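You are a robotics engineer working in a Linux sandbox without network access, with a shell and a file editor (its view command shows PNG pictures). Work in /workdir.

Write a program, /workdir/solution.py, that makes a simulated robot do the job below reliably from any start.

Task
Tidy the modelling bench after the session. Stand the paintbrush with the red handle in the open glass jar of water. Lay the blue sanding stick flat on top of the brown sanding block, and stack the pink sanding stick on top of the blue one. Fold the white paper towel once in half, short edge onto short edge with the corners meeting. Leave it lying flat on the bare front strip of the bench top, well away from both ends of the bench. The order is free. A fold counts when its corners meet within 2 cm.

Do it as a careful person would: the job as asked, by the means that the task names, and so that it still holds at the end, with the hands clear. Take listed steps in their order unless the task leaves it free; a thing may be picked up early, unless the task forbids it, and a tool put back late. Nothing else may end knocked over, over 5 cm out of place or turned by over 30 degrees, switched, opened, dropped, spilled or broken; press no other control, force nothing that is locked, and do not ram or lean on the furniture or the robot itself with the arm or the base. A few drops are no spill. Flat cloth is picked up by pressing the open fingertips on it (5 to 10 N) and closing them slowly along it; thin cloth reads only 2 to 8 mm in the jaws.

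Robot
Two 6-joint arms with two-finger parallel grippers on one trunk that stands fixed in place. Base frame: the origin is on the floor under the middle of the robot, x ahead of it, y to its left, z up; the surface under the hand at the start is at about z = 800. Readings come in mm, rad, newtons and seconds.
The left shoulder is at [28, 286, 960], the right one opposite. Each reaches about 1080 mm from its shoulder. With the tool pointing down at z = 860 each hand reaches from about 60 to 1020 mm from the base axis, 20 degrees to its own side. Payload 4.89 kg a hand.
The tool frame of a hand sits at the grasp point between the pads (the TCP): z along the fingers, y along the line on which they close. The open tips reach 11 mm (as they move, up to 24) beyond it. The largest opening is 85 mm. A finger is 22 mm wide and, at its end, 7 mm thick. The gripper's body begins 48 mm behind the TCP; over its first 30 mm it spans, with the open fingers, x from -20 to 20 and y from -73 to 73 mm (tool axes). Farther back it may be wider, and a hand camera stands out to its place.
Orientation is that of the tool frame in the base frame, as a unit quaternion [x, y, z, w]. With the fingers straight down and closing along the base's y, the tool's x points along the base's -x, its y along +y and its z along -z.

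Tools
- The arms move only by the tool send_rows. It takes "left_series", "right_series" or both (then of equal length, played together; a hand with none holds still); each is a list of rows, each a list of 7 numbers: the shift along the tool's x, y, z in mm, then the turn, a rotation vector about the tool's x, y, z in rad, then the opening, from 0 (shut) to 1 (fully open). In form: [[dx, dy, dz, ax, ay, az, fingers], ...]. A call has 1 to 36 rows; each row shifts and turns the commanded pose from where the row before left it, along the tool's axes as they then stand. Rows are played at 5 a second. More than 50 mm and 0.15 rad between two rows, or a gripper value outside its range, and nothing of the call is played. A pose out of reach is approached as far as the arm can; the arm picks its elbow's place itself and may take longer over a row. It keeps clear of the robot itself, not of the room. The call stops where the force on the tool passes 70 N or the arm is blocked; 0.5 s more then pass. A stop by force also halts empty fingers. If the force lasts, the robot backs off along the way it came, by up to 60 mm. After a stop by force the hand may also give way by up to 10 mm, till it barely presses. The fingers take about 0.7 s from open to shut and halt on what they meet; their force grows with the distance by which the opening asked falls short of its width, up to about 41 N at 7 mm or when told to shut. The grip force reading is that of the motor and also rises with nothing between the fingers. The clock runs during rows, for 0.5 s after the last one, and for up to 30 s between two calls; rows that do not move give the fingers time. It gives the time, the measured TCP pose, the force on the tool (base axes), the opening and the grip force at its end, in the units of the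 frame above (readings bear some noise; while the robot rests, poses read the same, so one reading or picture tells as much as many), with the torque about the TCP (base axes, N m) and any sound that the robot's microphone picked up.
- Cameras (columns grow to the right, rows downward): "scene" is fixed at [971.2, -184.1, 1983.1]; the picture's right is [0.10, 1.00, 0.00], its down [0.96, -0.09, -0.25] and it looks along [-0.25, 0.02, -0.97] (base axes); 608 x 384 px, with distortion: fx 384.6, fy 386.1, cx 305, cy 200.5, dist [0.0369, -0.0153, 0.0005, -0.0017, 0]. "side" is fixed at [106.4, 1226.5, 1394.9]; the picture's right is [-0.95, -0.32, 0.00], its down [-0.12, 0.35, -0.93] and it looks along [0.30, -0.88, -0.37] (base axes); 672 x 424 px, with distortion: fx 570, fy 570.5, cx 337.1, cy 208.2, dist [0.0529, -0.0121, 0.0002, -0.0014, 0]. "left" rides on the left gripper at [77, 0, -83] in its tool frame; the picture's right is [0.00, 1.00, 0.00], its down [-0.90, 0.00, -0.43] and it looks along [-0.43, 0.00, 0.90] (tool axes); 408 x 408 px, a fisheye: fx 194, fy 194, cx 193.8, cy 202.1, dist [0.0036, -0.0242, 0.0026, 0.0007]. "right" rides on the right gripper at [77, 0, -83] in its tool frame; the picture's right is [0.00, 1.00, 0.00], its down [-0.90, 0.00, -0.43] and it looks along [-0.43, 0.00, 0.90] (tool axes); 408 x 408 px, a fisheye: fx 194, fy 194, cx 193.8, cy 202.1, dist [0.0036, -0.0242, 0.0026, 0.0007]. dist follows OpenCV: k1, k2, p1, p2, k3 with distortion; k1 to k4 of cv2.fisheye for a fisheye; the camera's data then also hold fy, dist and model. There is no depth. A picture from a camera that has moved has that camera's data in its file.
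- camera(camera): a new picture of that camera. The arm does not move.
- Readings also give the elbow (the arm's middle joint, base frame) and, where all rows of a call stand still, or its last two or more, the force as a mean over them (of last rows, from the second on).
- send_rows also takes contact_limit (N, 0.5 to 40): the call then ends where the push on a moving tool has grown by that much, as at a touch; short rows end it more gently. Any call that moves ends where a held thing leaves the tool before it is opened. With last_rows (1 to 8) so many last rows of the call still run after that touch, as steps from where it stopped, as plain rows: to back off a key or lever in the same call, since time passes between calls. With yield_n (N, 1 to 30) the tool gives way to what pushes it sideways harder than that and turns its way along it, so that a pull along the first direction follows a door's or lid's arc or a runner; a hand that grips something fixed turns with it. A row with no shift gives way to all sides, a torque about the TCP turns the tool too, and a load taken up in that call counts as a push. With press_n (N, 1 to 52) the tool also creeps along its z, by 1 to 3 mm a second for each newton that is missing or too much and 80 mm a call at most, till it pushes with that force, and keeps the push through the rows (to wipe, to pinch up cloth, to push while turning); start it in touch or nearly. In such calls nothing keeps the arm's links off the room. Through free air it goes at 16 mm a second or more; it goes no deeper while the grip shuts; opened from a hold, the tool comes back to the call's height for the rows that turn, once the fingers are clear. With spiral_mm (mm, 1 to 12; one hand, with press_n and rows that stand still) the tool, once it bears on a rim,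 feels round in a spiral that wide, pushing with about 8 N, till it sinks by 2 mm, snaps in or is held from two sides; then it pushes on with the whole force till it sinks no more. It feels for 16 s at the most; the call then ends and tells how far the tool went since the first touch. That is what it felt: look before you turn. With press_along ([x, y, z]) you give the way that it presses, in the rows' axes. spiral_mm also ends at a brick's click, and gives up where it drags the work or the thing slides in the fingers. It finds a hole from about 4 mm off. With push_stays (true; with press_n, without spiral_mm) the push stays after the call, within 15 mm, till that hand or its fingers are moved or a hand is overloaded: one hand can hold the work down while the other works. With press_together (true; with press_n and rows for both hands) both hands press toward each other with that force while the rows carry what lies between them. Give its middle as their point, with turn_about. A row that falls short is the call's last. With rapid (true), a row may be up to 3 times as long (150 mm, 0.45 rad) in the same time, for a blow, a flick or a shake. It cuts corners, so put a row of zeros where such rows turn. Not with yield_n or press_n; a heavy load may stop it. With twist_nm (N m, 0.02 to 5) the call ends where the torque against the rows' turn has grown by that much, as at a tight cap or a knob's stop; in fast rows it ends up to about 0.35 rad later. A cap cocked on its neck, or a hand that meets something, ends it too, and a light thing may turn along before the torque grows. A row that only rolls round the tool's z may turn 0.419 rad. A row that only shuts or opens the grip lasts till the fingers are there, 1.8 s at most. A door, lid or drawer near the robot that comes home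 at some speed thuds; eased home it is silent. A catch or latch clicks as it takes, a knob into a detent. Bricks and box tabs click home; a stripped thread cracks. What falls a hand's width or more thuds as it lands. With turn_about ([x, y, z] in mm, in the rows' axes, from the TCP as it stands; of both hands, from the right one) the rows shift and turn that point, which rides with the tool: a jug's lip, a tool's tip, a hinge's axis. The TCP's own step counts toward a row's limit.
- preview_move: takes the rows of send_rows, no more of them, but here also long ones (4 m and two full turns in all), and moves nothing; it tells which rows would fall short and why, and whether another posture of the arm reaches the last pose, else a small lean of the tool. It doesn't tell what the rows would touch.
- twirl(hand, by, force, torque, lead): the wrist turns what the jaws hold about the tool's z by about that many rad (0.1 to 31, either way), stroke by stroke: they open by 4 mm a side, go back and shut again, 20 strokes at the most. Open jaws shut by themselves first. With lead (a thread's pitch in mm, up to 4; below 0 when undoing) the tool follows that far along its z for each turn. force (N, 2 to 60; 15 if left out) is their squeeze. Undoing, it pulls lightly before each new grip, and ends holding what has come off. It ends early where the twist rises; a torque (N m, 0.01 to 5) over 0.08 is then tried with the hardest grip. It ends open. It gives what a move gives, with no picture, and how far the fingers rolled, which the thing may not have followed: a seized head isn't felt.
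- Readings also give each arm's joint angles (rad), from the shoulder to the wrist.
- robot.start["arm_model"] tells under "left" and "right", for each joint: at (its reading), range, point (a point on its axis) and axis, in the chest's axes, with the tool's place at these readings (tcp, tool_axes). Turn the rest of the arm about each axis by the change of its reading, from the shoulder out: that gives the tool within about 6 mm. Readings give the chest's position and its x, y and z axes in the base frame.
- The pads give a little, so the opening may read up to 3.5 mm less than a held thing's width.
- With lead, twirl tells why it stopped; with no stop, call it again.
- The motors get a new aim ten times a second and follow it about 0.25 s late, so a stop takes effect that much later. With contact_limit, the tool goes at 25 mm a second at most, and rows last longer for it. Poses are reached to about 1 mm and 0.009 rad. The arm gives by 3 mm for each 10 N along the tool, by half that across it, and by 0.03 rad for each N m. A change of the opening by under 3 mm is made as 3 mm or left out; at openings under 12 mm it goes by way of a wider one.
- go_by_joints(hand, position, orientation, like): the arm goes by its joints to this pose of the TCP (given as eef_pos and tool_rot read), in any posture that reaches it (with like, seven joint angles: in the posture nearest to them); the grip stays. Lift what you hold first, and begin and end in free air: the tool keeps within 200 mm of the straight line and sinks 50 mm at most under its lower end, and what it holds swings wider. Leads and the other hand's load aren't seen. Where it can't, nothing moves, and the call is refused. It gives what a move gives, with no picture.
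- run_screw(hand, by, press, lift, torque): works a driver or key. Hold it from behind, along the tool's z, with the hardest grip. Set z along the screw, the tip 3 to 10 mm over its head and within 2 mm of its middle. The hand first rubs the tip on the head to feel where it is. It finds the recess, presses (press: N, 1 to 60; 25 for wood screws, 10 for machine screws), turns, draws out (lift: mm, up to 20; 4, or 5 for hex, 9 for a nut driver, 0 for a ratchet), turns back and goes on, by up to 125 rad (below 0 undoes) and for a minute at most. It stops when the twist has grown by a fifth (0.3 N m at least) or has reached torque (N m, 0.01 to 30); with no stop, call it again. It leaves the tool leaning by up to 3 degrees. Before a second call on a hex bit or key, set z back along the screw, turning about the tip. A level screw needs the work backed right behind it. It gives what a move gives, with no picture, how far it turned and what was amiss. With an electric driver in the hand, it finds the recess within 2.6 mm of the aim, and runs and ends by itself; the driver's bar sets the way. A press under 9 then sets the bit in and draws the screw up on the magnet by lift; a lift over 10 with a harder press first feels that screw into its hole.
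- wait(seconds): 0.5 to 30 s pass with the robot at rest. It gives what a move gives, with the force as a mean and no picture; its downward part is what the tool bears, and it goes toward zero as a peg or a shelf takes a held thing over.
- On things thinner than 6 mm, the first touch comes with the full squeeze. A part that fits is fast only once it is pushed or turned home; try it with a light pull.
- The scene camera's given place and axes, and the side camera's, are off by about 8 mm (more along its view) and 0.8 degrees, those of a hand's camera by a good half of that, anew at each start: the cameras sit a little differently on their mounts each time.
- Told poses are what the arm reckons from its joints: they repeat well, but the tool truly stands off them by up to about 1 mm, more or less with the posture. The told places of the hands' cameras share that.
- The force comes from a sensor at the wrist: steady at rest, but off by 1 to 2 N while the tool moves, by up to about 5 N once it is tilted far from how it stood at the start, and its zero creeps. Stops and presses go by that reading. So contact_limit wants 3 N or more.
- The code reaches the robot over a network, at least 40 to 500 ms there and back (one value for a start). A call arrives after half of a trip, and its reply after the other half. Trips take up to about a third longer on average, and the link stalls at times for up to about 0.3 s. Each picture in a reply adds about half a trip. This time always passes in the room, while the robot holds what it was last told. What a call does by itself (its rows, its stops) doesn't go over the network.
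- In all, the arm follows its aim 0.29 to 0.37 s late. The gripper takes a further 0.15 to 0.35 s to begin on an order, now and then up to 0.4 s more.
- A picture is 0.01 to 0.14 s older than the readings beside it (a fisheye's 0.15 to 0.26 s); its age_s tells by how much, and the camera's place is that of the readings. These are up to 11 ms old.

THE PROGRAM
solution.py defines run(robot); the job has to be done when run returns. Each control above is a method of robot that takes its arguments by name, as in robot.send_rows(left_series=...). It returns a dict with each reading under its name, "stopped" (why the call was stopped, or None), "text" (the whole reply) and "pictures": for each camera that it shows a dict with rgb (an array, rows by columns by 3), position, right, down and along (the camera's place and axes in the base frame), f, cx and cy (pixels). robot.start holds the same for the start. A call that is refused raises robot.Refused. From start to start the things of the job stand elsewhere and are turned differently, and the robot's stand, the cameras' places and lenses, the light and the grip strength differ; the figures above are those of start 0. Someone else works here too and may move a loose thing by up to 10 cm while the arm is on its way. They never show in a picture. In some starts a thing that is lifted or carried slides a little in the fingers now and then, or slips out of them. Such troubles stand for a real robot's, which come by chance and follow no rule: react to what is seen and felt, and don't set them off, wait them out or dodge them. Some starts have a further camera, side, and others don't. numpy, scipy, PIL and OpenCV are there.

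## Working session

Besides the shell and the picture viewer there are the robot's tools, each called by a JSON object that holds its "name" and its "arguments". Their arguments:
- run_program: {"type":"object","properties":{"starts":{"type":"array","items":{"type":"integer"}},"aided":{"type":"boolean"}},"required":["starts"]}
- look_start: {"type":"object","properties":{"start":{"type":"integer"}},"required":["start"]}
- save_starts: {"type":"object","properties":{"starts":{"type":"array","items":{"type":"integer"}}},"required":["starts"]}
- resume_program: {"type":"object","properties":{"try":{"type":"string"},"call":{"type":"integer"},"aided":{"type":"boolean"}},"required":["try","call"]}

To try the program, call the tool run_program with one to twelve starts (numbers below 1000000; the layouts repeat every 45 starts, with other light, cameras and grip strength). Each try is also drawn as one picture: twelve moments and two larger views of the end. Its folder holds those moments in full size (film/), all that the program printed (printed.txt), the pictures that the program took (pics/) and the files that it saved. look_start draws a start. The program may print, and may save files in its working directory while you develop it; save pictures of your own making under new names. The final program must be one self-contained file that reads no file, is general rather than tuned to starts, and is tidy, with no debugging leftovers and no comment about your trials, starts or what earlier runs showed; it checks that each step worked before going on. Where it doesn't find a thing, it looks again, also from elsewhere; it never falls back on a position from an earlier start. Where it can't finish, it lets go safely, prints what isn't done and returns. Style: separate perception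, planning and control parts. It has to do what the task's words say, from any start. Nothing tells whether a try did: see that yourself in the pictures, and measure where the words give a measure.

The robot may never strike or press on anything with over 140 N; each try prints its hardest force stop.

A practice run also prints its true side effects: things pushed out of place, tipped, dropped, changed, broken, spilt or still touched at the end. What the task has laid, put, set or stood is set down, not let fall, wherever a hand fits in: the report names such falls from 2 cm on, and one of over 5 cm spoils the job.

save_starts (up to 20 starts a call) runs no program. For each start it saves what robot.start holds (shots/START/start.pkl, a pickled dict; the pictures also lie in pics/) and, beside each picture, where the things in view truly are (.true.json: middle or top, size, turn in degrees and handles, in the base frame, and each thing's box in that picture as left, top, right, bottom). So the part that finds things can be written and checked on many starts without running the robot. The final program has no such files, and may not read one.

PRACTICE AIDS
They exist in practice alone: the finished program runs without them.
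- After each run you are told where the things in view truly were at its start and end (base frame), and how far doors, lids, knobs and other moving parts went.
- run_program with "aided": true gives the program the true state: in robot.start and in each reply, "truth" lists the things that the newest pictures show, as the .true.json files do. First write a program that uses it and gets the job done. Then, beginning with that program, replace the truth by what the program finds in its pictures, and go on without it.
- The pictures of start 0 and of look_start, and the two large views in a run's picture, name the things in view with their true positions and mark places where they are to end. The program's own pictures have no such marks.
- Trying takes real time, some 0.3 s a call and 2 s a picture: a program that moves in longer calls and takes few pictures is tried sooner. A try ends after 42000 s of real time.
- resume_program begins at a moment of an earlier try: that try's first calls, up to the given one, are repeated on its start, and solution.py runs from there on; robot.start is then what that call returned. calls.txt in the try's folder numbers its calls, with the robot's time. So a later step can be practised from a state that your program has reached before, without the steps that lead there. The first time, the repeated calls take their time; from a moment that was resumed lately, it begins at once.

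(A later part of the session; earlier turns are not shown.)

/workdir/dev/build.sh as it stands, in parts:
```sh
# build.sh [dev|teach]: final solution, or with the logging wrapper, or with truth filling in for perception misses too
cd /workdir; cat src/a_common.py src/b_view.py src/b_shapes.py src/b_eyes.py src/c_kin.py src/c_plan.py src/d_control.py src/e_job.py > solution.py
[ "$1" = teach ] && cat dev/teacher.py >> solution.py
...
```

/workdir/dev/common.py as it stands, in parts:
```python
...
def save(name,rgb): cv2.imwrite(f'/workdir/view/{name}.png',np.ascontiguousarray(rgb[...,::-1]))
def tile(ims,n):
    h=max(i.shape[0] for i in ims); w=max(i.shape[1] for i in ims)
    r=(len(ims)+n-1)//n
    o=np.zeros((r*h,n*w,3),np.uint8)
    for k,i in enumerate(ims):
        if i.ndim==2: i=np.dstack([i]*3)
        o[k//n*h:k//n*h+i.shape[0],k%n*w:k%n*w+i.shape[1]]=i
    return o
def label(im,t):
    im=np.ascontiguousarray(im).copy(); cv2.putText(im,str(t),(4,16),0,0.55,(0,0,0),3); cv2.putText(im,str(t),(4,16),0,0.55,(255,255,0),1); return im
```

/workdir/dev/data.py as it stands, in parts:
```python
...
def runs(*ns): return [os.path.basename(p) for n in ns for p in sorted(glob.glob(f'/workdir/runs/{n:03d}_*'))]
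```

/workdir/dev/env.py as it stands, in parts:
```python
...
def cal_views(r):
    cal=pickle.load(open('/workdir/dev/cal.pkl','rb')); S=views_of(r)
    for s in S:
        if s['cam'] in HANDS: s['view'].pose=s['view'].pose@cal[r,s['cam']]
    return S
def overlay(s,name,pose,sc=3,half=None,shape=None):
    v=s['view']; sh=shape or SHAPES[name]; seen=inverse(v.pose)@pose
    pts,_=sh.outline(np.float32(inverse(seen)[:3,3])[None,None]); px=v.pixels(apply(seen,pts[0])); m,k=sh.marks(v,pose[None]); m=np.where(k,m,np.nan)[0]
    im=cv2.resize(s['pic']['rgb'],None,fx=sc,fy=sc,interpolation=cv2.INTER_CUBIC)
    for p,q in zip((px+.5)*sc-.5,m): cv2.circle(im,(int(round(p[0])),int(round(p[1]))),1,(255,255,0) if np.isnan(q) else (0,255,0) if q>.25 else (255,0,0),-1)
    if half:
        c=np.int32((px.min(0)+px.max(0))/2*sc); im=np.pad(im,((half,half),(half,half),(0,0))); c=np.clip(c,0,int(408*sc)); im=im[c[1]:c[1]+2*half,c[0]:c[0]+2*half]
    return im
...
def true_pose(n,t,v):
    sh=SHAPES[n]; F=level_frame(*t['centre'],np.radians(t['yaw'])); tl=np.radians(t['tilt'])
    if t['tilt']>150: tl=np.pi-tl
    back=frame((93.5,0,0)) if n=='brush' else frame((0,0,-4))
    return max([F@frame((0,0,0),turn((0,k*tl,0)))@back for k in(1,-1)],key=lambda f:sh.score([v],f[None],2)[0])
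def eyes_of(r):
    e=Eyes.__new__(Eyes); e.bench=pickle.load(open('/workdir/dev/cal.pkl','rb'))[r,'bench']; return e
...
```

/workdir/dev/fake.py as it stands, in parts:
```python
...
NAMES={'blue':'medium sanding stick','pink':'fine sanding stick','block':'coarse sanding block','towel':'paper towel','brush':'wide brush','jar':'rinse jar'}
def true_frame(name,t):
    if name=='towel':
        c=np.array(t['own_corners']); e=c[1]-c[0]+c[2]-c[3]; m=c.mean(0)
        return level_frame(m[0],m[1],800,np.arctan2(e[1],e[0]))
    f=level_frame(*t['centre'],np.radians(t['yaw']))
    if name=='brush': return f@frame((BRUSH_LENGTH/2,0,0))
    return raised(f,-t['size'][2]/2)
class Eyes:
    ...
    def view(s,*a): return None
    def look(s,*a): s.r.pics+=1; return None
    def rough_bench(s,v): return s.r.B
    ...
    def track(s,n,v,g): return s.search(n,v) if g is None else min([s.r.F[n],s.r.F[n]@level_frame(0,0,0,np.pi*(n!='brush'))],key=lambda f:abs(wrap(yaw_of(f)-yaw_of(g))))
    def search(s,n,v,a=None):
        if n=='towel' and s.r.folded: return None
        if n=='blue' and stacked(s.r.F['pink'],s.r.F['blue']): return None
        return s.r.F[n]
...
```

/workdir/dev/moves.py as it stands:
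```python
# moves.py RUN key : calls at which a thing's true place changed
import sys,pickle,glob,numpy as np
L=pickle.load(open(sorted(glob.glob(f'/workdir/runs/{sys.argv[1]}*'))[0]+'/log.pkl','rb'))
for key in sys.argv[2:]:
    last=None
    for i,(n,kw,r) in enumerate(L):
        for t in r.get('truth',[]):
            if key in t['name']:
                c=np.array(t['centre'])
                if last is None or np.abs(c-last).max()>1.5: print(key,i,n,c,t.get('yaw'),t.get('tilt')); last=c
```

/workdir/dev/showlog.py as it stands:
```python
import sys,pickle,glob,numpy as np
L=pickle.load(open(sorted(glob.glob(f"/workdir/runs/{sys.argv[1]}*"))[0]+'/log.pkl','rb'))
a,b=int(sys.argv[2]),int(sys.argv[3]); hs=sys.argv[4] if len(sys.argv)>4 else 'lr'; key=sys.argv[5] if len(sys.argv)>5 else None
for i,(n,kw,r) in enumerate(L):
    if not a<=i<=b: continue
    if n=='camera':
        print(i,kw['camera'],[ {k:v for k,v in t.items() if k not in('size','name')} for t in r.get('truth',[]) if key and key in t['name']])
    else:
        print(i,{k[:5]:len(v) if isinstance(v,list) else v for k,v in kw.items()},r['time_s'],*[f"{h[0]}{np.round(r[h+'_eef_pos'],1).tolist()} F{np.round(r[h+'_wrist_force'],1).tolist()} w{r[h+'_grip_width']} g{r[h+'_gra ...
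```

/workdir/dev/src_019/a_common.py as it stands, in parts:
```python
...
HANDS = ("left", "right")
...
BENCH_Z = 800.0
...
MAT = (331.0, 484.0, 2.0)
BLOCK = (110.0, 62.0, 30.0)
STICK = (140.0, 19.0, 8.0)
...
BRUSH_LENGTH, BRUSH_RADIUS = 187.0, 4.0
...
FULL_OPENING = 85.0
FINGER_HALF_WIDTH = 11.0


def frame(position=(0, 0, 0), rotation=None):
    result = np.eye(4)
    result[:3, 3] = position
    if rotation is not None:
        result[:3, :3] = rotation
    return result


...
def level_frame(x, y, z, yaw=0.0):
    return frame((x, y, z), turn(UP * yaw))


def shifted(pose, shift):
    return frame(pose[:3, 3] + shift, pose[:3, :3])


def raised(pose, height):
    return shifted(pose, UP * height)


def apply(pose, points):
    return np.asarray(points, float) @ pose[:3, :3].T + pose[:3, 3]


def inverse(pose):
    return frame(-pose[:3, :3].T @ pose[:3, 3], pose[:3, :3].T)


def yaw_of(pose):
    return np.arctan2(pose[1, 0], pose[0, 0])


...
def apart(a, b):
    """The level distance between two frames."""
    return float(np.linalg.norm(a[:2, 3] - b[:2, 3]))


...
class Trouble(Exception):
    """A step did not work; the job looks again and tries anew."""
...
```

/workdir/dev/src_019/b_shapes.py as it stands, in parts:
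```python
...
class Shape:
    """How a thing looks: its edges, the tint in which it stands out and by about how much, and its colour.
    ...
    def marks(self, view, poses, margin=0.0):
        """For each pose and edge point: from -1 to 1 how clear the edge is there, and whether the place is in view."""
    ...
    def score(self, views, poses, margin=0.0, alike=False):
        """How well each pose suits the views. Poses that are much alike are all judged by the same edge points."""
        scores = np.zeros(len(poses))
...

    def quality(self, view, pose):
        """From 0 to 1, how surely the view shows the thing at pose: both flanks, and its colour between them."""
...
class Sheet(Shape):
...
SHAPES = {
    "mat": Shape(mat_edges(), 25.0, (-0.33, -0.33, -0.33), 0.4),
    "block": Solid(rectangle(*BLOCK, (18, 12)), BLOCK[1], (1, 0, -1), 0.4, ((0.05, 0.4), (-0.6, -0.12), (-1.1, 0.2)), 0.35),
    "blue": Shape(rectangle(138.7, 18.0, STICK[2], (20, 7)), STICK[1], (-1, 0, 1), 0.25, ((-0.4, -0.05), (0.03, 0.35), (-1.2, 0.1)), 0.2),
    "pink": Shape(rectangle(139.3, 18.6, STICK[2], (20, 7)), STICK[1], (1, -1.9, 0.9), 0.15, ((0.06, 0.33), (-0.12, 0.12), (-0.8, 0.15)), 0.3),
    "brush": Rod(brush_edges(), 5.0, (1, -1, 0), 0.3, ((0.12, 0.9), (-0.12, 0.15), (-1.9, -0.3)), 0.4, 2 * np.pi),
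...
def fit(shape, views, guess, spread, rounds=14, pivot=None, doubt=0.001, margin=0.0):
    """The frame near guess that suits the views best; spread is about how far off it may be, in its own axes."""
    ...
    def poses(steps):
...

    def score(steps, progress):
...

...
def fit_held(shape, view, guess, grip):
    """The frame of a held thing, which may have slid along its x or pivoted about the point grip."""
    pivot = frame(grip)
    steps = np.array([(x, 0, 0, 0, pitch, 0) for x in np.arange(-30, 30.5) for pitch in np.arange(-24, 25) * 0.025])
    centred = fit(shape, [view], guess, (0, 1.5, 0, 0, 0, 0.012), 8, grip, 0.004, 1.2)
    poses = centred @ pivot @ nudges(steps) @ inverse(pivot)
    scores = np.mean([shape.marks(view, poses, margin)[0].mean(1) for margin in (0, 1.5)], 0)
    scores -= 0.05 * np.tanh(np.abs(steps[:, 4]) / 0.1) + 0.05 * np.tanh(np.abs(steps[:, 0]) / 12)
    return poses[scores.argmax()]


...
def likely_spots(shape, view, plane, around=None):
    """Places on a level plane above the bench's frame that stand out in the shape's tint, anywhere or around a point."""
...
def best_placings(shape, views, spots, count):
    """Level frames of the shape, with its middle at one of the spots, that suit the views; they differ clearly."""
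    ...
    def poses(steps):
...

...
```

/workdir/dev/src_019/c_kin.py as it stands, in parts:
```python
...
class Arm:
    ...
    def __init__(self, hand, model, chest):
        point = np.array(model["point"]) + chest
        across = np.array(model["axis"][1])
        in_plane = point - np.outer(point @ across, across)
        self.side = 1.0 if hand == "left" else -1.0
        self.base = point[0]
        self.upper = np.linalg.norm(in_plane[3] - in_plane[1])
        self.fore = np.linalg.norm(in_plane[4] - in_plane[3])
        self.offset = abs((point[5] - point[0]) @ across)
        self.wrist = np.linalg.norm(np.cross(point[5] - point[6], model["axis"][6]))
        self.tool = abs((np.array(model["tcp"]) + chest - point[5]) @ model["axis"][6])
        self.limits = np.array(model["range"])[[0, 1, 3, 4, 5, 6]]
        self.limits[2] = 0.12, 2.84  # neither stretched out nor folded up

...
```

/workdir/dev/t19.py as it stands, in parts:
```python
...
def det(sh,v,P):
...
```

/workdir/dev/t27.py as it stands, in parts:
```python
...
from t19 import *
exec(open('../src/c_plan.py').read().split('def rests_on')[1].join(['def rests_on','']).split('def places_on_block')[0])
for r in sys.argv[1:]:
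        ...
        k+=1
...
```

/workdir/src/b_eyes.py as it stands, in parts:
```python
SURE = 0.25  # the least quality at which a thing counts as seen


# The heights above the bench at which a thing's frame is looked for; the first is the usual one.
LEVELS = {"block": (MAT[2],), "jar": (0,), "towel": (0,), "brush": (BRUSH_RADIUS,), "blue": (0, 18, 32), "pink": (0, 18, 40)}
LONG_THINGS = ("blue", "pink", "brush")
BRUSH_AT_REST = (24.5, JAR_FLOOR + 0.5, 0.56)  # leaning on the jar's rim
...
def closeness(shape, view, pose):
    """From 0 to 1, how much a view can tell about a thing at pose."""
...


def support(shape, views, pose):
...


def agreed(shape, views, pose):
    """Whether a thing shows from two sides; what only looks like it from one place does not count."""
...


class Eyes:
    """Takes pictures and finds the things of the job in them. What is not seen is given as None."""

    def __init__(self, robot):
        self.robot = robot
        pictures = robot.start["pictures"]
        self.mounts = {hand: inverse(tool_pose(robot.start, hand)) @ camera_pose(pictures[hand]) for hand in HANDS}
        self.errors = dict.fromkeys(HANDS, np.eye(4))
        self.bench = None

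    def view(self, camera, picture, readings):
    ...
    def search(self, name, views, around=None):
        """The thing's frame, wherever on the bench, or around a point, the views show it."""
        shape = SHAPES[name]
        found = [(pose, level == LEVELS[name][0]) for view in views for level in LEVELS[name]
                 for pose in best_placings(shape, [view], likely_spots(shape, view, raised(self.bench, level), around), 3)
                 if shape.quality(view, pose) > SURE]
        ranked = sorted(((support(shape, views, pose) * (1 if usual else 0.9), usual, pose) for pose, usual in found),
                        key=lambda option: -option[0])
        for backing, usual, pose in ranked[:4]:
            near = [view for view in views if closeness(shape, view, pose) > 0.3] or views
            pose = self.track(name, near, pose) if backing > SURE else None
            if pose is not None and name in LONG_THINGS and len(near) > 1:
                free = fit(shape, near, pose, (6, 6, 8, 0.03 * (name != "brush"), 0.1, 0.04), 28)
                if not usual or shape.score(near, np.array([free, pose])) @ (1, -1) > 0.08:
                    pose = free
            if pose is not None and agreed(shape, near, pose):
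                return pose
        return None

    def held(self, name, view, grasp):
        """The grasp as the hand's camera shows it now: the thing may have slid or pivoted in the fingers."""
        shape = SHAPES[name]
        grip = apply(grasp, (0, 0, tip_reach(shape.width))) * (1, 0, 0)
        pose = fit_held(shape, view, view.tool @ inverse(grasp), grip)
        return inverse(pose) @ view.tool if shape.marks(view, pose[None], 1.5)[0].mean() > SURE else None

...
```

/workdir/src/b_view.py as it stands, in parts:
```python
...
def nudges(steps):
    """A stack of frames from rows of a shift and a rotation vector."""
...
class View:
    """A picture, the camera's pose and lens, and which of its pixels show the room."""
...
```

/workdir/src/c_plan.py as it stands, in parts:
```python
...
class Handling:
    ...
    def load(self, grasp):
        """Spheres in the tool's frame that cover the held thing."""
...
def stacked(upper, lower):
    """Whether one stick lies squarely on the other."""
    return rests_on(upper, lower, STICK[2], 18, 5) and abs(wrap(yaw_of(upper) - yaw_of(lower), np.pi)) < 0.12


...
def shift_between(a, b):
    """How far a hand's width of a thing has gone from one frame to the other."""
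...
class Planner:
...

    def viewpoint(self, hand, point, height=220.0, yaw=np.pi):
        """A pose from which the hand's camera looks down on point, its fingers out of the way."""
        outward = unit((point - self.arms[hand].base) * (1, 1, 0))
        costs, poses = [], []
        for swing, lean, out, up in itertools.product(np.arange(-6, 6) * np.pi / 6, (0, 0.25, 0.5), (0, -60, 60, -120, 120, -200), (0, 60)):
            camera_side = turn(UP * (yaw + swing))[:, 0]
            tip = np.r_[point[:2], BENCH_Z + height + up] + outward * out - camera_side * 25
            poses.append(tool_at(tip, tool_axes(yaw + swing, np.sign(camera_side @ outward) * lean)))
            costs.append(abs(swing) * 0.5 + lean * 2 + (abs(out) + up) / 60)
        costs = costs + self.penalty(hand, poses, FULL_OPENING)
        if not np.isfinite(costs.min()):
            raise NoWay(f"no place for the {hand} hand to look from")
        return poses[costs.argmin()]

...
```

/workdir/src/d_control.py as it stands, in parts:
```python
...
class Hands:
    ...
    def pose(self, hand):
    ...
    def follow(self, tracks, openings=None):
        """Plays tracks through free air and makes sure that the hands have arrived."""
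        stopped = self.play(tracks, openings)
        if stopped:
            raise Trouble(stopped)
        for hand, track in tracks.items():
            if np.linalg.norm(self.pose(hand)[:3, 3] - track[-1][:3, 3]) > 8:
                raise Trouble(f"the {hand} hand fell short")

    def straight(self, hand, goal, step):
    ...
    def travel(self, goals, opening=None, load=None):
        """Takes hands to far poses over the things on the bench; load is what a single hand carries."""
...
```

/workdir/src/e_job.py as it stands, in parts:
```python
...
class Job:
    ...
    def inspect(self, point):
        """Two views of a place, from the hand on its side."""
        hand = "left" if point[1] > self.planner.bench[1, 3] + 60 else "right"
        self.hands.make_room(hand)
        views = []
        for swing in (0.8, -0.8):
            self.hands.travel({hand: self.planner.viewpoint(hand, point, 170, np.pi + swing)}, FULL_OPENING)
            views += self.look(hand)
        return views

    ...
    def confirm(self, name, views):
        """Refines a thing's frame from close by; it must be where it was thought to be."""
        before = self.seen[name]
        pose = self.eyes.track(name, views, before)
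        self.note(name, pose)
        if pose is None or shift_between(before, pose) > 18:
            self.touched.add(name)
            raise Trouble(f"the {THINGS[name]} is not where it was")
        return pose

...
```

```bash
cd /workdir; python - <<'E'
def sub(f,a,b):
    s=open(f).read(); assert s.count(a)==1,(f,a,s.count(a)); open(f,'w').write(s.replace(a,b))
sub('src/c_kin.py','0.12, 2.84','0.12, 2.77')
sub('src/d_control.py','''            raise Trouble(stopped)
        return bool(stopped)
''','''            raise Trouble(stopped)
        if not stopped:
            self.check_arrival(hand, goal, 4)
        return bool(stopped)
''')
sub('src/d_control.py','''            if np.linalg.norm(self.pose(hand)[:3, 3] - track[-1][:3, 3]) > 8:
                raise Trouble(f"the {hand} hand fell short")
''','''            self.check_arrival(hand, track[-1], 8)

    def check_arrival(self, hand, goal, tolerance):
        if np.linalg.norm(self.pose(hand)[:3, 3] - goal[:3, 3]) > tolerance:
            raise Trouble(f"the {hand} hand fell short")
''')
E
cd dev; (python fake.py $(seq 0 22) > f1.txt &  python fake.py $(seq 23 44) > f2.txt; wait); cat f1.txt f2.txt | grep -c "The bench is tidy"; grep -h -E "Setback|FATAL|Not done" f1.txt f2.txt | cut -c1-250; python moves.py 020_start1066 'block' 'medium' | cut -c1-100
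cat > t30.py <<'E'
from t19 import *
r='020_start1062'; S=[s for s in cal_views(r) if s['cam'] in HANDS and s['i']>0][:8]; e=eyes_of(r); V=[s['view'] for s in S]
sh=SHAPES['pink']; F=true_frame('pink',S[7]['truth'][NAMES['pink']]); P=e.search('pink',V)
for nm,X in (('true',F),('got',P)):
    print(nm,np.round(X[:3,3]),round(yaw_of(X),2),'support',round(support(sh,V,X),2),[ (round(float(sh.quality(v,X)),2),round(float(closeness(sh,v,X)),2)) for v in V])
r='020_start1065'; S={s['i']:s for s in cal_views(r)}; ims=[]
for i in (43,45,47,52):
    s=S[i]; v=s['view']; F=true_frame('pink',s['truth'][NAMES['pink']]); B=true_frame('blue',s['truth'][NAMES['blue']])
    Q=fit(SHAPES['blue'],[v],B,(6,5,0,0,0,.05)); print(i,'blue err',np.round(Q[:3,3]-B[:3,3],1),'pink in tool',np.round((inverse(v.tool)@F)[:3,3],1))
    if i<50:
      for dx in (0,12,-12):
        G=fit_held(sh,v,F@frame((dx,0,0)),apply(inverse(F)@v.tool,(0,0,23))*(1,0,0)); print('   held',dx,np.round((inverse(F)@G)[:3,3],1))
    ims.append(label(overlay(s,'pink',F,1.5),str(i)))
save('sheet',tile(ims,2))
E
python t30.py
```

```text
45
block 0 start [ 783. -171.  817.] 81.0 0
block 29 send_rows [ 784. -167.  817.] 80.0 0
medium 0 start [483. 283. 804.] 53.0 0
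medium 22 send_rows [483. 282. 834.] 52.0 0
medium 24 send_rows [ 729. -127.  888.] 81.0 0
medium 26 send_rows [ 783. -172.  863.] 81.0 18
medium 28 send_rows [ 784. -172.  852.] 80.0 16
medium 29 send_rows [ 785. -172.  839.] 79.0 3
medium 30 send_rows [ 785. -172.  836.] 79.0 0
true [404. 418. 800.] 0.87 support 0.31 [(0.0, 0.0), (0.0, 0.0), (0.0, 0.07), (0.0, 0.0), (0.0, 0.02), (0.0, 0.0), (0.45, 0.68), (0.0, 0.0)]
got [412. 404. 840.] 0.87 support 0.36 [(0.0, 0.0), (0.0, 0.0), (0.0, 0.0), (0.0, 0.0), (0.0, 0.0), (0.0, 0.0), (0.43, 0.85), (0.0, 0.0)]
43 blue err [0. 0. 0.] pink in tool [-0.7 -0.2 29.8]
   held 0 [-2.  -1.6  0. ]
   held 12 [-2.  -1.6  0. ]
   held -12 [-3.  -2.2  0.1]
45 blue err [-14.    3.6   0. ] pink in tool [-1.   0.4 30. ]
   held 0 [-1.  -0.2  0. ]
   held 12 [-1. -0.  0.]
   held -12 [-1.  -0.2  0. ]
47 blue err [ 0.3 -1.8  0. ] pink in tool [-1.   1.3 29.5]
   held 0 [-1.   0.3  0. ]
   held 12 [-1.   0.1  0. ]
   held -12 [-1.   0.6  0. ]
52 blue err [0.1 0.2 0. ] pink in tool [-31.3   1.1  92.6]
```

View /workdir/view/sheet.png

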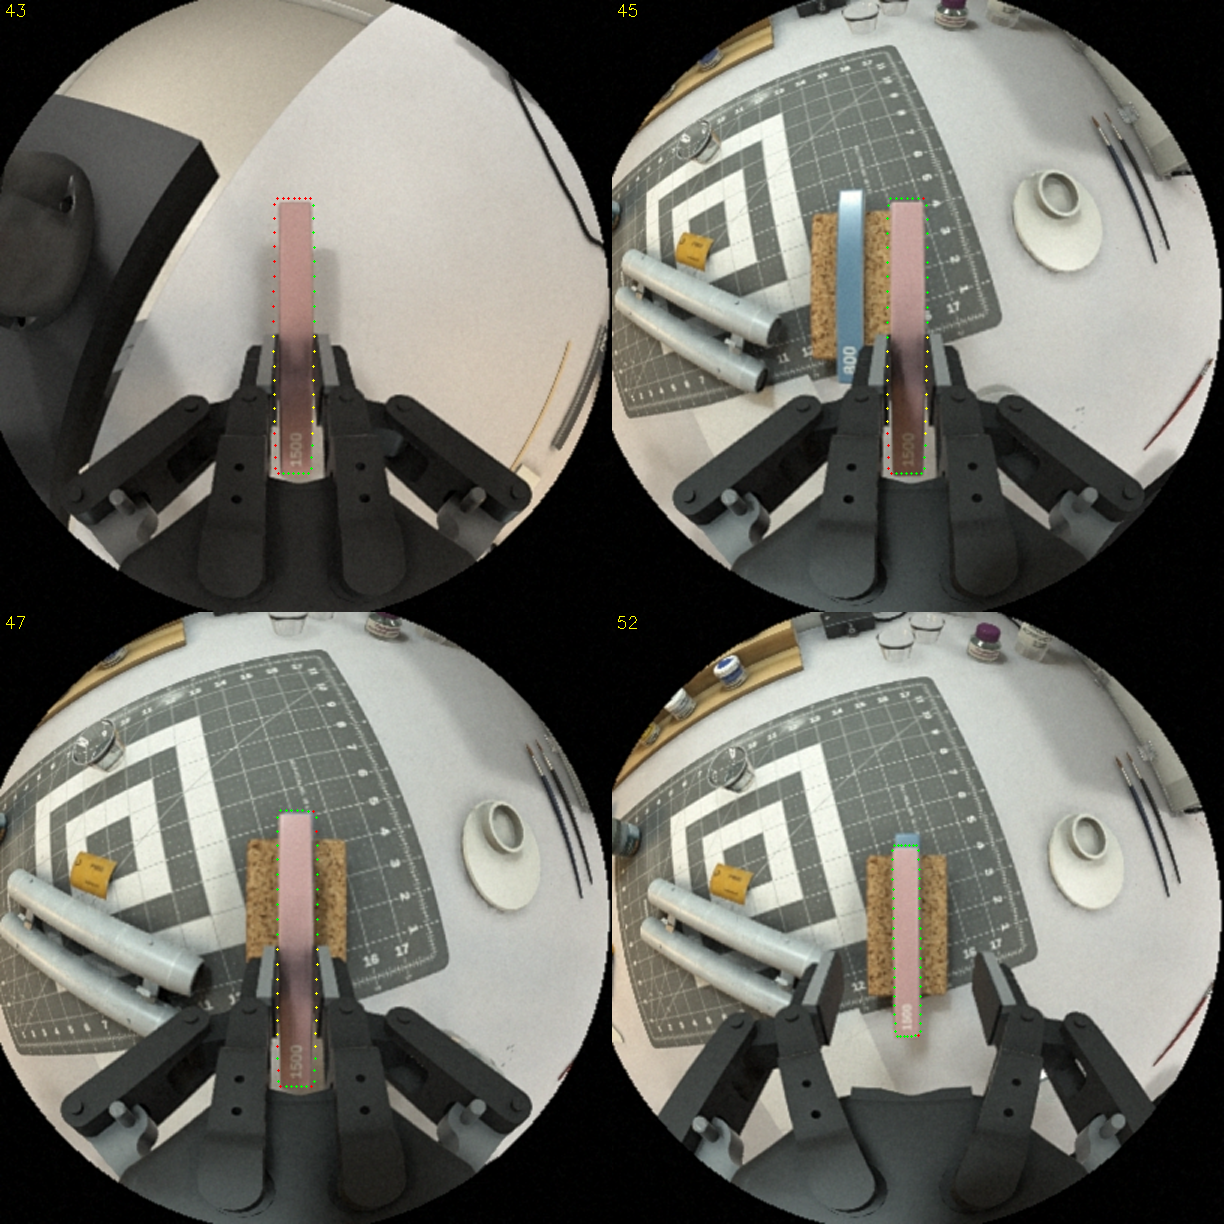

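```bash
cd /workdir/dev; cat > t31.py <<'E'
from t19 import *
r='020_start1066'; S={s['i']:s for s in cal_views(r)}; ims=[]; sh=SHAPES['blue']; print(list(S)[8:16])
s=S[25]; v=s['view']; F=true_frame('blue',s['truth'][NAMES['blue']]); g=inverse(F)@v.tool
for i in (25,27):
    s=S[i]; v=s['view']; G0=v.tool@inverse(g); grip=apply(g,(0,0,23))*(1,0,0)
    G=fit_held(sh,v,G0,grip); T=true_pose('blue',s['truth'][NAMES['blue']],v)
    for nm,X in (('fit',G),('true',T)):
        d=inverse(G0)@X; print(i,nm,np.round(d[:3,3],1),np.round(Rotation.from_matrix(d[:3,:3]).as_rotvec(),2),[round(float(sh.marks(v,X[None],m)[0].mean()),2) for m in(0,1.5)])
        if i==27: ims.append(label(overlay(s,'blue',X,1.6),f'{i} {nm}'))
save('sheet',tile(ims,2))
E
python t31.py; python showlog.py 020_start1066 22 33 r | cut -c1-150
```

```text
[12, 15, 17, 23, 25, 27, 32, 34]
25 fit [-0.1 -0.3  0.4] [-0.  -0.3 -0. ] [0.41, 0.53]
25 true [-0. -0.  0.] [ 0. -0.  0.] [0.26, 0.42]
27 fit [-1.   0.1  0. ] [ 0.   -0.02  0.  ] [0.44, 0.53]
27 true [-0.4  0.   0.3] [0. 0. 0.] [0.4, 0.52]
22 {'right': 5} 57.6 r[483.6, 282.5, 855.8] F[0.2, 0.1, -0.1] w15.6 g25.1  
23 right []
24 {'right': 22} 62.8 r[729.0, -127.9, 909.6] F[-0.2, -0.2, 0.2] w15.6 g25.6  
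25 right []
26 {'right': 6} 64.9 r[784.2, -165.8, 883.0] F[0.0, -0.9, 0.1] w15.6 g26.4  
27 right []
28 {'right': 3} 66.2 r[785.9, -166.9, 873.0] F[-1.2, -1.4, 4.1] w15.6 g25.1  
29 {'right': 12, 'conta': 3.5} 68.6 r[786.3, -166.3, 858.6] F[0.4, -0.3, 1.4] w15.6 g25.8 stopped in row 9 (right hand): the force on the tool changed
30 {'right': 1} 69.8 r[786.2, -165.9, 858.4] F[0.4, -0.7, 0.1] w33.5 g0.1  
31 {'right': 5} 71.5 r[785.9, -165.8, 928.3] F[0.5, -0.9, -0.5] w60.5 g0.0  
32 right []
33 {'right': 24} 77.1 r[377.7, 245.9, 901.4] F[0.1, -0.2, 0.7] w54.2 g0.0  
```

```bash
cd /workdir/dev; sed -i 's/if i==27: ims/if i==25: ims/' t31.py; python t31.py >/dev/null
```

```text
(no output)
```

View /workdir/view/sheet.png

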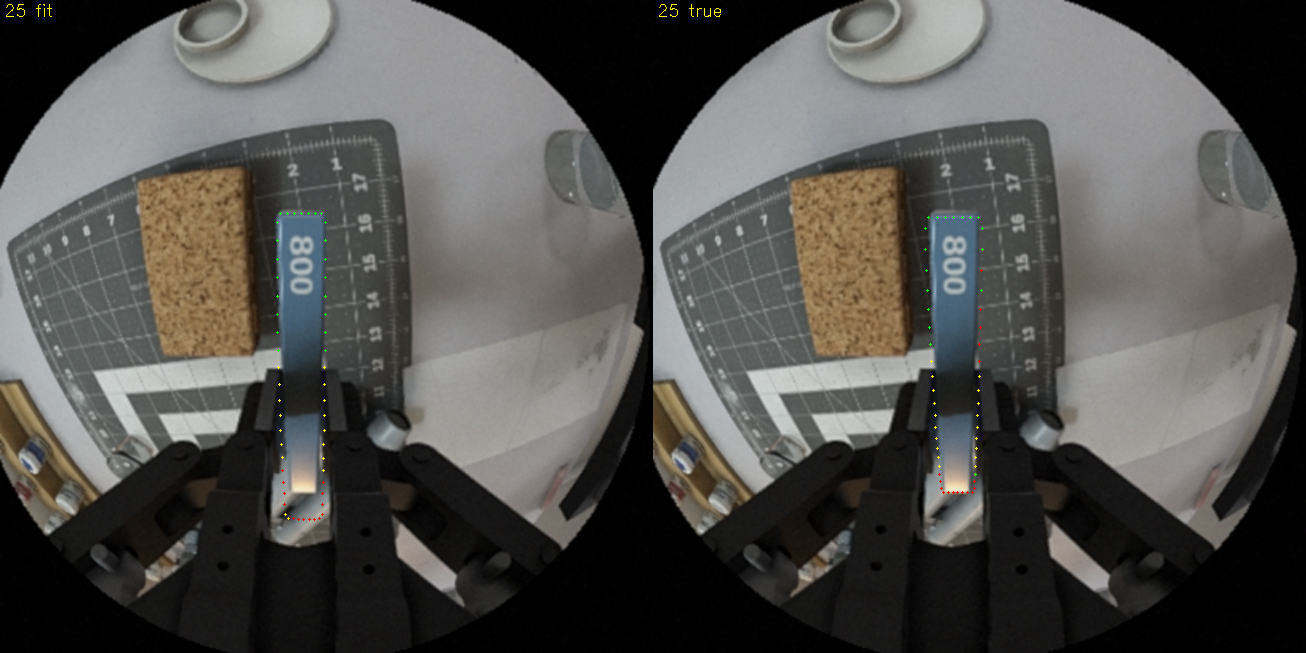

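```bash
cd /workdir/dev; cat > t32.py <<'E'
# dataset of held views with the true pose -> held.pkl
from t19 import *
out=[]
for r in runs(12,19,20):
    for s in cal_views(r):
        c=s['cam']
        if c not in HANDS or not 4<s['state'][c+'_grip_width']<21: continue
        v=s['view']
        for n in LONG_THINGS:
            t=s['fresh'].get(NAMES[n])
            if t is None or np.linalg.norm(np.array(t['centre'])-v.tool[:3,3])>70 or (n=='brush')!=(s['state'][c+'_grip_width']<10): continue
            if n=='brush': continue
            T=true_pose(n,t,v)
            if abs((inverse(v.tool)@T)[1,3])>4 or np.linalg.norm(apply(inverse(T),apply(v.tool,(0,0,23)))[2])>9: continue
            out.append((r[4:],s['i'],n,s['pic'],v.pose,v.tool,s['state'][c+'_grip_width'],T))
pickle.dump(out,open('held.pkl','wb')); print(len(out))
E
python t32.py; cat > t33.py <<'E'
from t19 import *
D=pickle.load(open('held.pkl','rb'))
steps=np.array([(x,0,0,0,p,0) for x in np.arange(-30,30.5) for p in np.arange(-24,25)*.025])
res={}
for r,i,n,pic,pose,tool,w,T in D:
    v=View(pic,pose,tool,w); sh=SHAPES[n]; grip=apply(inverse(T)@tool,(0,0,23))*(1,0,0); pv=frame(grip)
    c=fit(sh,[v],T,(0,1.5,0,0,0,.012),8,grip,.004,1.2); poses=c@pv@nudges(steps)@inverse(pv)
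    M=np.array([sh.marks(v,poses,m)[0] for m in(0,1.5)])
    lum=Shape(sh.edges,sh.width,(.33,.33,.33),.3); Lm=np.array([lum.marks(v,poses,m)[0] for m in(0,1.5)])
    res[r,i,n]=dict(plain=M.mean((0,2)),clip=np.maximum(M,0).mean((0,2)),abs=np.abs(M).mean((0,2)),
      mix=(np.maximum(M,0)+.5*np.abs(Lm)).mean((0,2)),mix3=(np.maximum(M,0)+.3*np.abs(Lm)).mean((0,2)),mx=np.maximum(np.maximum(M,0),.7*np.abs(Lm)).mean((0,2)),mixabs=(np.abs(M)+.5*np.abs(Lm)).mean((0,2)))
pickle.dump((steps,res),open('held_scores.pkl','wb'))
E
python t33.py; cat > t34.py <<'E'
import pickle,numpy as np
steps,res=pickle.load(open('held_scores.pkl','rb'))
for var in next(iter(res.values())):
  for pen in (.05,.08):
    o=[]
    for dx,dp in ((0,0),(0,.175),(0,-.175),(0,.35),(0,-.35),(12,0),(-12,0)):
        e=np.array([steps[(s[var]-pen*np.tanh(abs(steps[:,4]-dp)/.1)-pen*np.tanh(abs(steps[:,0]-dx)/12)).argmax()] for s in res.values()])
        o.append(f"{(abs(e[:,4])>.08).sum():3d}/{(abs(e[:,0])>6).sum():<3d}")
    print(f'{var:7}',pen,*o)
E
python t34.py
```

```text
134
plain   0.05   1/0    29/5    18/1    20/4    15/4     5/2     2/0  
plain   0.08   1/0    56/4    40/0    25/4    20/3     1/0     1/0  
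clip    0.05   1/0    31/5    20/0    20/3    15/5     2/1     2/1  
clip    0.08   0/0    56/4    43/0    28/4    25/5     0/0     1/0  
abs     0.05   0/0    35/5    22/0    23/7    18/6     3/3     3/3  
abs     0.08   0/0    61/5    55/0    34/4    34/5     2/2     1/1  
mix     0.05   2/1    31/5    26/5    27/6    23/10    5/3     5/4  
mix     0.08   1/0    36/2    29/2    31/8    22/7     2/1     2/1  
mix3    0.05   1/0    28/3    17/2    21/5    13/6     3/2     3/2  
mix3    0.08   1/0    41/2    30/1    30/7    18/4     2/1     1/0  
mx      0.05   8/1    53/7    47/3    49/8    42/10   14/6    13/6  
mx      0.08   0/0    80/4    62/3    61/6    46/8     3/4     3/6  
mixabs  0.05   2/1    34/6    31/6    31/8    27/12    9/6     7/6  
mixabs  0.08   0/0    44/3    34/2    35/9    29/9     2/2     1/1  
```

```bash
cd /workdir/dev; cat > t35.py <<'E'
from t19 import *
steps=np.array([(x,0,0,0,p,0) for x in np.arange(-30,30.5) for p in np.arange(-24,25)*.025]); sh=SHAPES['brush']
R={'plain':[],'abs':[]}
for r in runs(12,19,20):
    g=None
    for s in cal_views(r):
        c=s['cam']; t=s['fresh'].get(NAMES['brush'])
        if c not in HANDS or t is None: continue
        v=s['view']
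        if not 4<s['state'][c+'_grip_width']<10 or np.linalg.norm(np.array(t['centre'])-v.tool[:3,3])>70: g=None; continue
        if g is None: g=inverse(true_frame('brush',t))@v.tool
        T=v.tool@inverse(g); grip=apply(g,(0,0,24))*(1,0,0); pv=frame(grip)
        cc=fit(sh,[v],T,(0,1.5,0,0,0,.012),8,grip,.004,1.2); poses=cc@pv@nudges(steps)@inverse(pv)
        M=np.array([sh.marks(v,poses,m)[0] for m in(0,1.5)]); pen=.05*np.tanh(abs(steps[:,4])/.1)+.05*np.tanh(abs(steps[:,0])/12)
        for k,sc in (('plain',M.mean((0,2))),('abs',abs(M).mean((0,2)))):
            P=poses[(sc-pen).argmax()]; R[k].append((round(float(np.linalg.norm(apply(P,(-93.5,0,0))-t['centre'])),1),round(float(np.linalg.norm(P[:3,3]-T[:3,3])),1),r[4:],s['i']))
for k,l in R.items(): print(k,len(l),sorted(l)[-4:],sorted(l,key=lambda x:x[1])[-4:])
E
python t35.py
```

```text
plain 61 [(2.1, 0.9, 'start28', 85), (2.3, 1.2, 'start3', 82), (2.4, 0.1, 'start1053', 101), (2.5, 1.2, 'start3', 84)] [(1.5, 1.6, 'start2', 105), (2.0, 2.0, 'start1065', 104), (2.0, 2.0, 'start1066', 80), (2.0, 2.1, 'start3', 80)]
abs 61 [(2.1, 0.9, 'start28', 85), (2.3, 1.2, 'start3', 82), (2.4, 0.1, 'start1053', 101), (2.5, 1.2, 'start3', 84)] [(0.2, 1.4, 'start0', 104), (2.0, 2.0, 'start1065', 104), (2.0, 2.0, 'start1066', 80), (2.0, 2.1, 'start3', 80)]
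```

```bash
cd /workdir; python - <<'E'
def sub(f,a,b):
    s=open(f).read(); assert s.count(a)==1,(f,a,s.count(a)); open(f,'w').write(s.replace(a,b))
sub('src/b_shapes.py','''    scores = np.mean([shape.marks(view, poses, margin)[0].mean(1) for margin in (0, 1.5)], 0)
''','''    # Glare on the thing may turn an edge's contrast round.
    scores = np.mean([np.abs(shape.marks(view, poses, margin)[0]).mean(1) for margin in (0, 1.5)], 0)
''')
s=open('src/b_eyes.py').read()
a=s.index('        found = [(pose, level == LEVELS'); b=s.index('    def held(')
s=s[:a]+'''        found = [pose for view in views for level in LEVELS[name]
                 for pose in best_placings(shape, [view], likely_spots(shape, view, raised(self.bench, level), around), 3)
                 if shape.quality(view, pose) > SURE and support(shape, views, pose) > SURE]
        for pose in sorted(found, key=lambda pose: -support(shape, views, pose))[:4]:
            near = [view for view in views if closeness(shape, view, pose) > 0.3] or views
            pose = self.track(name, near, pose)
            if pose is not None and name in LONG_THINGS:
                pose = settled(name, near, pose)
            if pose is not None and agreed(shape, near, pose):
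                return pose
        return None

'''+s[b:]
s=s.replace('''

class Eyes:''','''

def settled(name, views, pose):
    """A long thing's frame at its true height: level where it can rest, unless two views clearly show otherwise."""
    shape = SHAPES[name]
    ray = apply(pose, shape.middle) - np.mean([view.pose[:3, 3] for view in views], 0)
    poses = np.array([fit(shape, views, shifted(pose, ray / ray[2] * (BENCH_Z + level - pose[2, 3])), (4, 4, 0, 0, 0, 0.03))
                      for level in LEVELS[name]])
    level = poses[shape.score(views, poses).argmax()]
    free = fit(shape, views, level, (6, 6, 8, 0.03 * (name != "brush"), 0.1, 0.04), 28)
    return free if len(views) > 1 and shape.score(views, np.array([free, level])) @ (1, -1) > 0.08 else level


class Eyes:''')
s=s.replace('''# The heights above the bench at which a thing's frame is looked for; the first is the usual one.
LEVELS = {"block": (MAT[2],), "jar": (0,), "towel": (0,), "brush": (BRUSH_RADIUS,), "blue": (0, 18, 32), "pink": (0, 18, 40)}
''','''# The heights above the bench at which a thing's frame can rest.
BLOCK_TOP = MAT[2] + BLOCK[2]
LEVELS = {"block": (MAT[2],), "jar": (0,), "towel": (0,), "brush": (BRUSH_RADIUS,),
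          "blue": (0, BLOCK_TOP), "pink": (0, BLOCK_TOP, BLOCK_TOP + STICK[2])}
''').replace('counts as seen\n\n\n','counts as seen\n\n')
open('src/b_eyes.py','w').write(s)
sub('src/c_plan.py','''    def viewpoint(self, hand, point, height=220.0, yaw=np.pi):
        """A pose from which the hand's camera looks down on point, its fingers out of the way."""''','''    def viewpoint(self, hand, point, height, yaw=np.pi, earlier=()):
        """A pose from which the hand's camera looks down on point, its fingers out of the way, apart from earlier poses."""''')
sub('src/c_plan.py','''            costs.append(abs(swing) * 0.5 + lean * 2 + (abs(out) + up) / 60)
''','''            baseline = min([90] + [apart(poses[-1] @ frame(CAMERA), pose @ frame(CAMERA)) for pose in earlier])
            costs.append(abs(swing) * 0.5 + lean * 2 + (abs(out) + up) / 60 + (90 - baseline) / 20)
''')
sub('src/a_common.py','''FINGER_HALF_WIDTH = 11.0
''','''FINGER_HALF_WIDTH = 11.0
CAMERA = (77.0, 0.0, -83.0)  # about where a hand's camera sits in its tool's frame
''')
sub('src/e_job.py','''            self.hands.travel({hand: self.planner.viewpoint(hand, point, 170, np.pi + swing)}, FULL_OPENING)
''','''            goal = self.planner.viewpoint(hand, point, 170, np.pi + swing, [view.tool for view in views])
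            self.hands.travel({hand: goal}, FULL_OPENING)
''')
sub('src/e_job.py','shift_between(before, pose) > 18','shift_between(before, pose) > 24')
sub('src/c_plan.py','STICK[2], 18, 5)','STICK[2], 25, 5)')
E
cd dev; sed -i 's/def look(s,\*a): s.r.pics+=1; return None/def look(s,c,*a):\n        s.r.pics+=1; import types; return types.SimpleNamespace(tool=s.r.P.get(c))/' fake.py
(python t27.py 020_start1055 020_start1059 019_start16 012_start3 020_start1053 012_start5 > g1.txt & python t21.py 020_start1062 020_start1065 020_start1066 020_start1052 020_start1047 > g2.txt; wait); cat g1.txt; cat g2.txt | tr -s ' \n' ' ' | sed 's/ 02/\n02/g'; python fake.py 24 20 30
```

```text
020_start1055 96 base 94 dist 235 (array([-1.7, -1.4,  0. ]), 'tilt 0.00') True
020_start1055 100 base 96 dist 239 (array([-1.8, -1.7,  0. ]), 'tilt 0.00') True
020_start1059 95 base 2 dist 207 (array([-1.5,  0.1,  0. ]), 'tilt 0.00') True
020_start1059 99 base 4 dist 209 (array([-1.6,  0.2,  0. ]), 'tilt 0.00') True
019_start16 113 base 66 dist 235 (array([-0.6,  1.1,  0. ]), 'tilt 0.00') True
019_start16 117 base 67 dist 236 (array([-0.7,  0.9,  0. ]), 'tilt 0.00') True
012_start3 95 base 72 dist 244 (array([-1.8, -0.1,  0. ]), 'tilt 0.00') True
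012_start3 99 base 72 dist 244 (array([-1.8, -0.3,  0. ]), 'tilt 0.00') True
020_start1053 114 base 82 dist 197 (array([-0.5,  0.3,  0. ]), 'tilt 0.00') True
020_start1053 118 base 86 dist 197 (array([-0.2,  0.7,  0. ]), 'tilt 0.00') True
012_start5 95 base 107 dist 224 (array([-1. , -1.1,  0. ]), 'tilt 0.00') True
012_start5 99 base 109 dist 224 (array([-1.7, -1.2,  0. ]), 'tilt 0.00') True
020_start1062 survey blue 0.3 pink 1.7 block 1.6 jar 0.4 brush 1.5 towel 0.7 20s 39 pink:1.3 107 pink:1.7 block:2.4 111 pink:2.0 block:2.2 115 119 jar:0.3 123 jar:0.4
020_start1065 survey blue 1.1 pink 1.6 block 1.5 jar NONE brush 1.6 towel 1.4 17s 73 brush:1.7 77 jar:0.6 brush:2.1 92 brush:0.8 138 pink:1.0 block:0.8 142 pink:0.9 block:1.4 jar:1.1 146 pink:1.0 block:1.2 jar:FALSE[509 -2 800]q[0.29, 0.18] 150 pink:2.0 block:1.0 jar:0.6 154 pink:1.8 block:0.9 jar:1.0
020_start1066 survey blue 1.1 pink 1.0 block 1.4 jar 0.8 brush 1.4 towel 0.6 18s 95 pink:1.0 block:1.1 99 pink:0.9 block:0.9 103 107 jar:0.9 111 jar:0.4
020_start1052 survey blue 1.5 pink 1.9 block 1.3 jar 1.1 brush 2.1 towel 1.2 18s 91 118 pink:0.8 block:1.1 122 pink:1.3 block:1.5 126 pink:3.2 130 jar:0.4 134 jar:1.2
020_start1047 survey blue 1.6 pink 2.2 block 1.3 jar 0.5 brush 1.5 towel 0.4 19s 96 pink:1.1 block:1.7 100 pink:1.3 block:2.2 104 pink:0.9 108 jar:MISSED(d15) 112 jar:0.1 brush:FALSE[ 423 -272 833]q[0.81, 0.56] 116 jar:1.0 24 1.8s sim 189s pics 42 blR piR brR The bench is tidy.
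20 1.7s sim 192s pics 42 blR piR brR The bench is tidy.
30 2.4s sim 202s pics 47 blL piR brR brR The bench is tidy.
```

```bash
cd /workdir/dev; cat > t36.py <<'E'
from t19 import *
sh=SHAPES['jar']; ims=[]
for r,calls,at in (('020_start1065',(3,6,9,12),None),('020_start1065',(146,148),(509,-2)),('020_start1047',(108,110),None)):
    S={s['i']:s for s in cal_views(r)}
    for i in calls:
        s=S[i]; F=true_frame('jar',s['truth'][NAMES['jar']]) if at is None else level_frame(*at,800); P=fit(sh,[s['view']],F,(3,3,0,0,0,0))
        print(r[9:],i,round(apart(P,F),1),'q%.2f c%.2f'%(sh.quality(s['view'],P),closeness(sh,s['view'],P)),det(sh,s['view'],P)); ims.append(label(overlay(s,'jar',P,3,150),str(i)))
save('sheet',tile(ims,4))
E
python t36.py 2>/dev/null
```

```text
1065 3 1.4 q0.61 c1.00 sides [0.9, 0.78] share [1. 1. 1.] all 1.00 med [-0.05 -0.   -0.41]
1065 6 0.7 q0.55 c1.00 sides [0.82, 0.72] share [1. 1. 1.] all 1.00 med [-0.05 -0.01 -0.39]
1065 9 0.2 q0.59 c1.00 sides [0.81, 0.76] share [1. 1. 1.] all 1.00 med [-0.05 -0.01 -0.36]
1065 12 1.3 q0.63 c0.72 sides [0.8, 0.82] share [1. 1. 1.] all 1.00 med [-0.05 -0.   -0.35]
1065 146 4.9 q0.31 c1.00 sides [0.48, 0.6] share [0.96 1.   0.7 ] all 0.70 med [-0.05  0.   -0.7 ]
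1065 148 1.3 q0.25 c0.65 sides [0.42, 0.71] share [0.98 1.   0.89] all 0.89 med [-0.05  0.01 -0.63]
1047 108 2.1 q0.30 c1.00 sides [0.47, 0.68] share [0.82 0.94 0.92] all 0.82 med [-0.03  0.   -0.41]
1047 110 0.7 q0.14 c1.00 sides [0.31, 0.86] share [0.81 0.95 0.91] all 0.81 med [-0.03  0.   -0.37]
```

View /workdir/view/sheet.png

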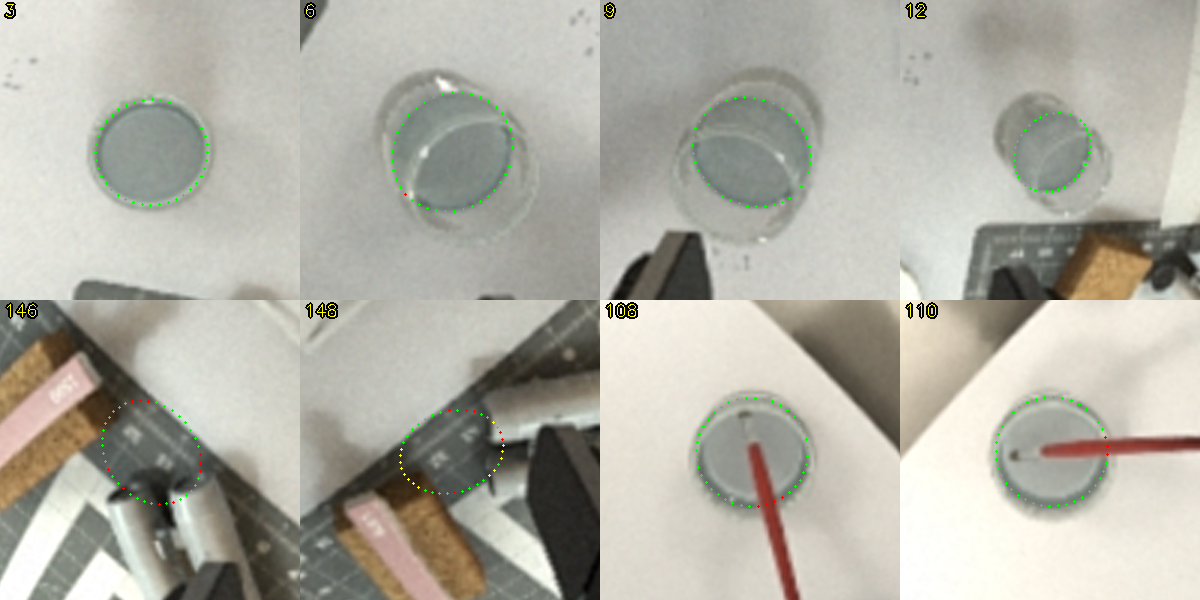

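```bash
cd /workdir/dev; cat > t37.py <<'E'
from t19 import *
sh=SHAPES['jar']; r='020_start1065'; S={s['i']:s for s in cal_views(r)}; e=eyes_of(r); V=[S[i]['view'] for i in (2,3,5,6,8,9,11,12)]
F=true_frame('jar',S[12]['truth'][NAMES['jar']])
for v in V:
    sp=likely_spots(sh,v,e.bench); d=np.linalg.norm(sp[:,:2]-F[:2,3],axis=1)
    print('rank',d.argmin(),'d %.0f'%d.min(),[(np.int32(p[:2,3]).tolist(),round(float(sh.quality(v,p)),2),round(float(support(sh,V,p)),2)) for p in best_placings(sh,[v],sp,3)])
E
python t37.py
```

```text
rank 178 d 83 [([524, 16], 0.26, 0.2), ([525, -111], 0.31, 0.16), ([554, -113], 0.17, 0.08)]
rank 169 d 75 [([717, 300], 0.0, 0.0), ([531, -19], 0.0, 0.0), ([527, -132], 0.0, 0.0)]
rank 193 d 199 [([754, 212], 0.2, 0.2), ([226, 408], 0.0, 0.0), ([619, 130], 0.0, 0.0)]
rank 178 d 81 [([226, -255], 0.0, 0.0), ([536, -138], 0.0, 0.0), ([750, 145], 0.26, 0.11)]
rank 139 d 189 [([727, 331], 0.0, 0.0), ([744, 191], 0.23, 0.29), ([757, 234], 0.0, 0.0)]
rank 126 d 83 [([527, -13], 0.0, 0.0), ([240, -97], 0.0, 0.0), ([532, -123], 0.0, 0.0)]
rank 95 d 82 [([546, -106], 0.0, 0.0), ([169, 422], 0.0, 0.0), ([508, -99], 0.35, 0.1)]
rank 199 d 52 [([513, -20], 0.0, 0.0), ([718, 362], 0.39, 0.09), ([165, -411], 0.0, 0.0)]
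```

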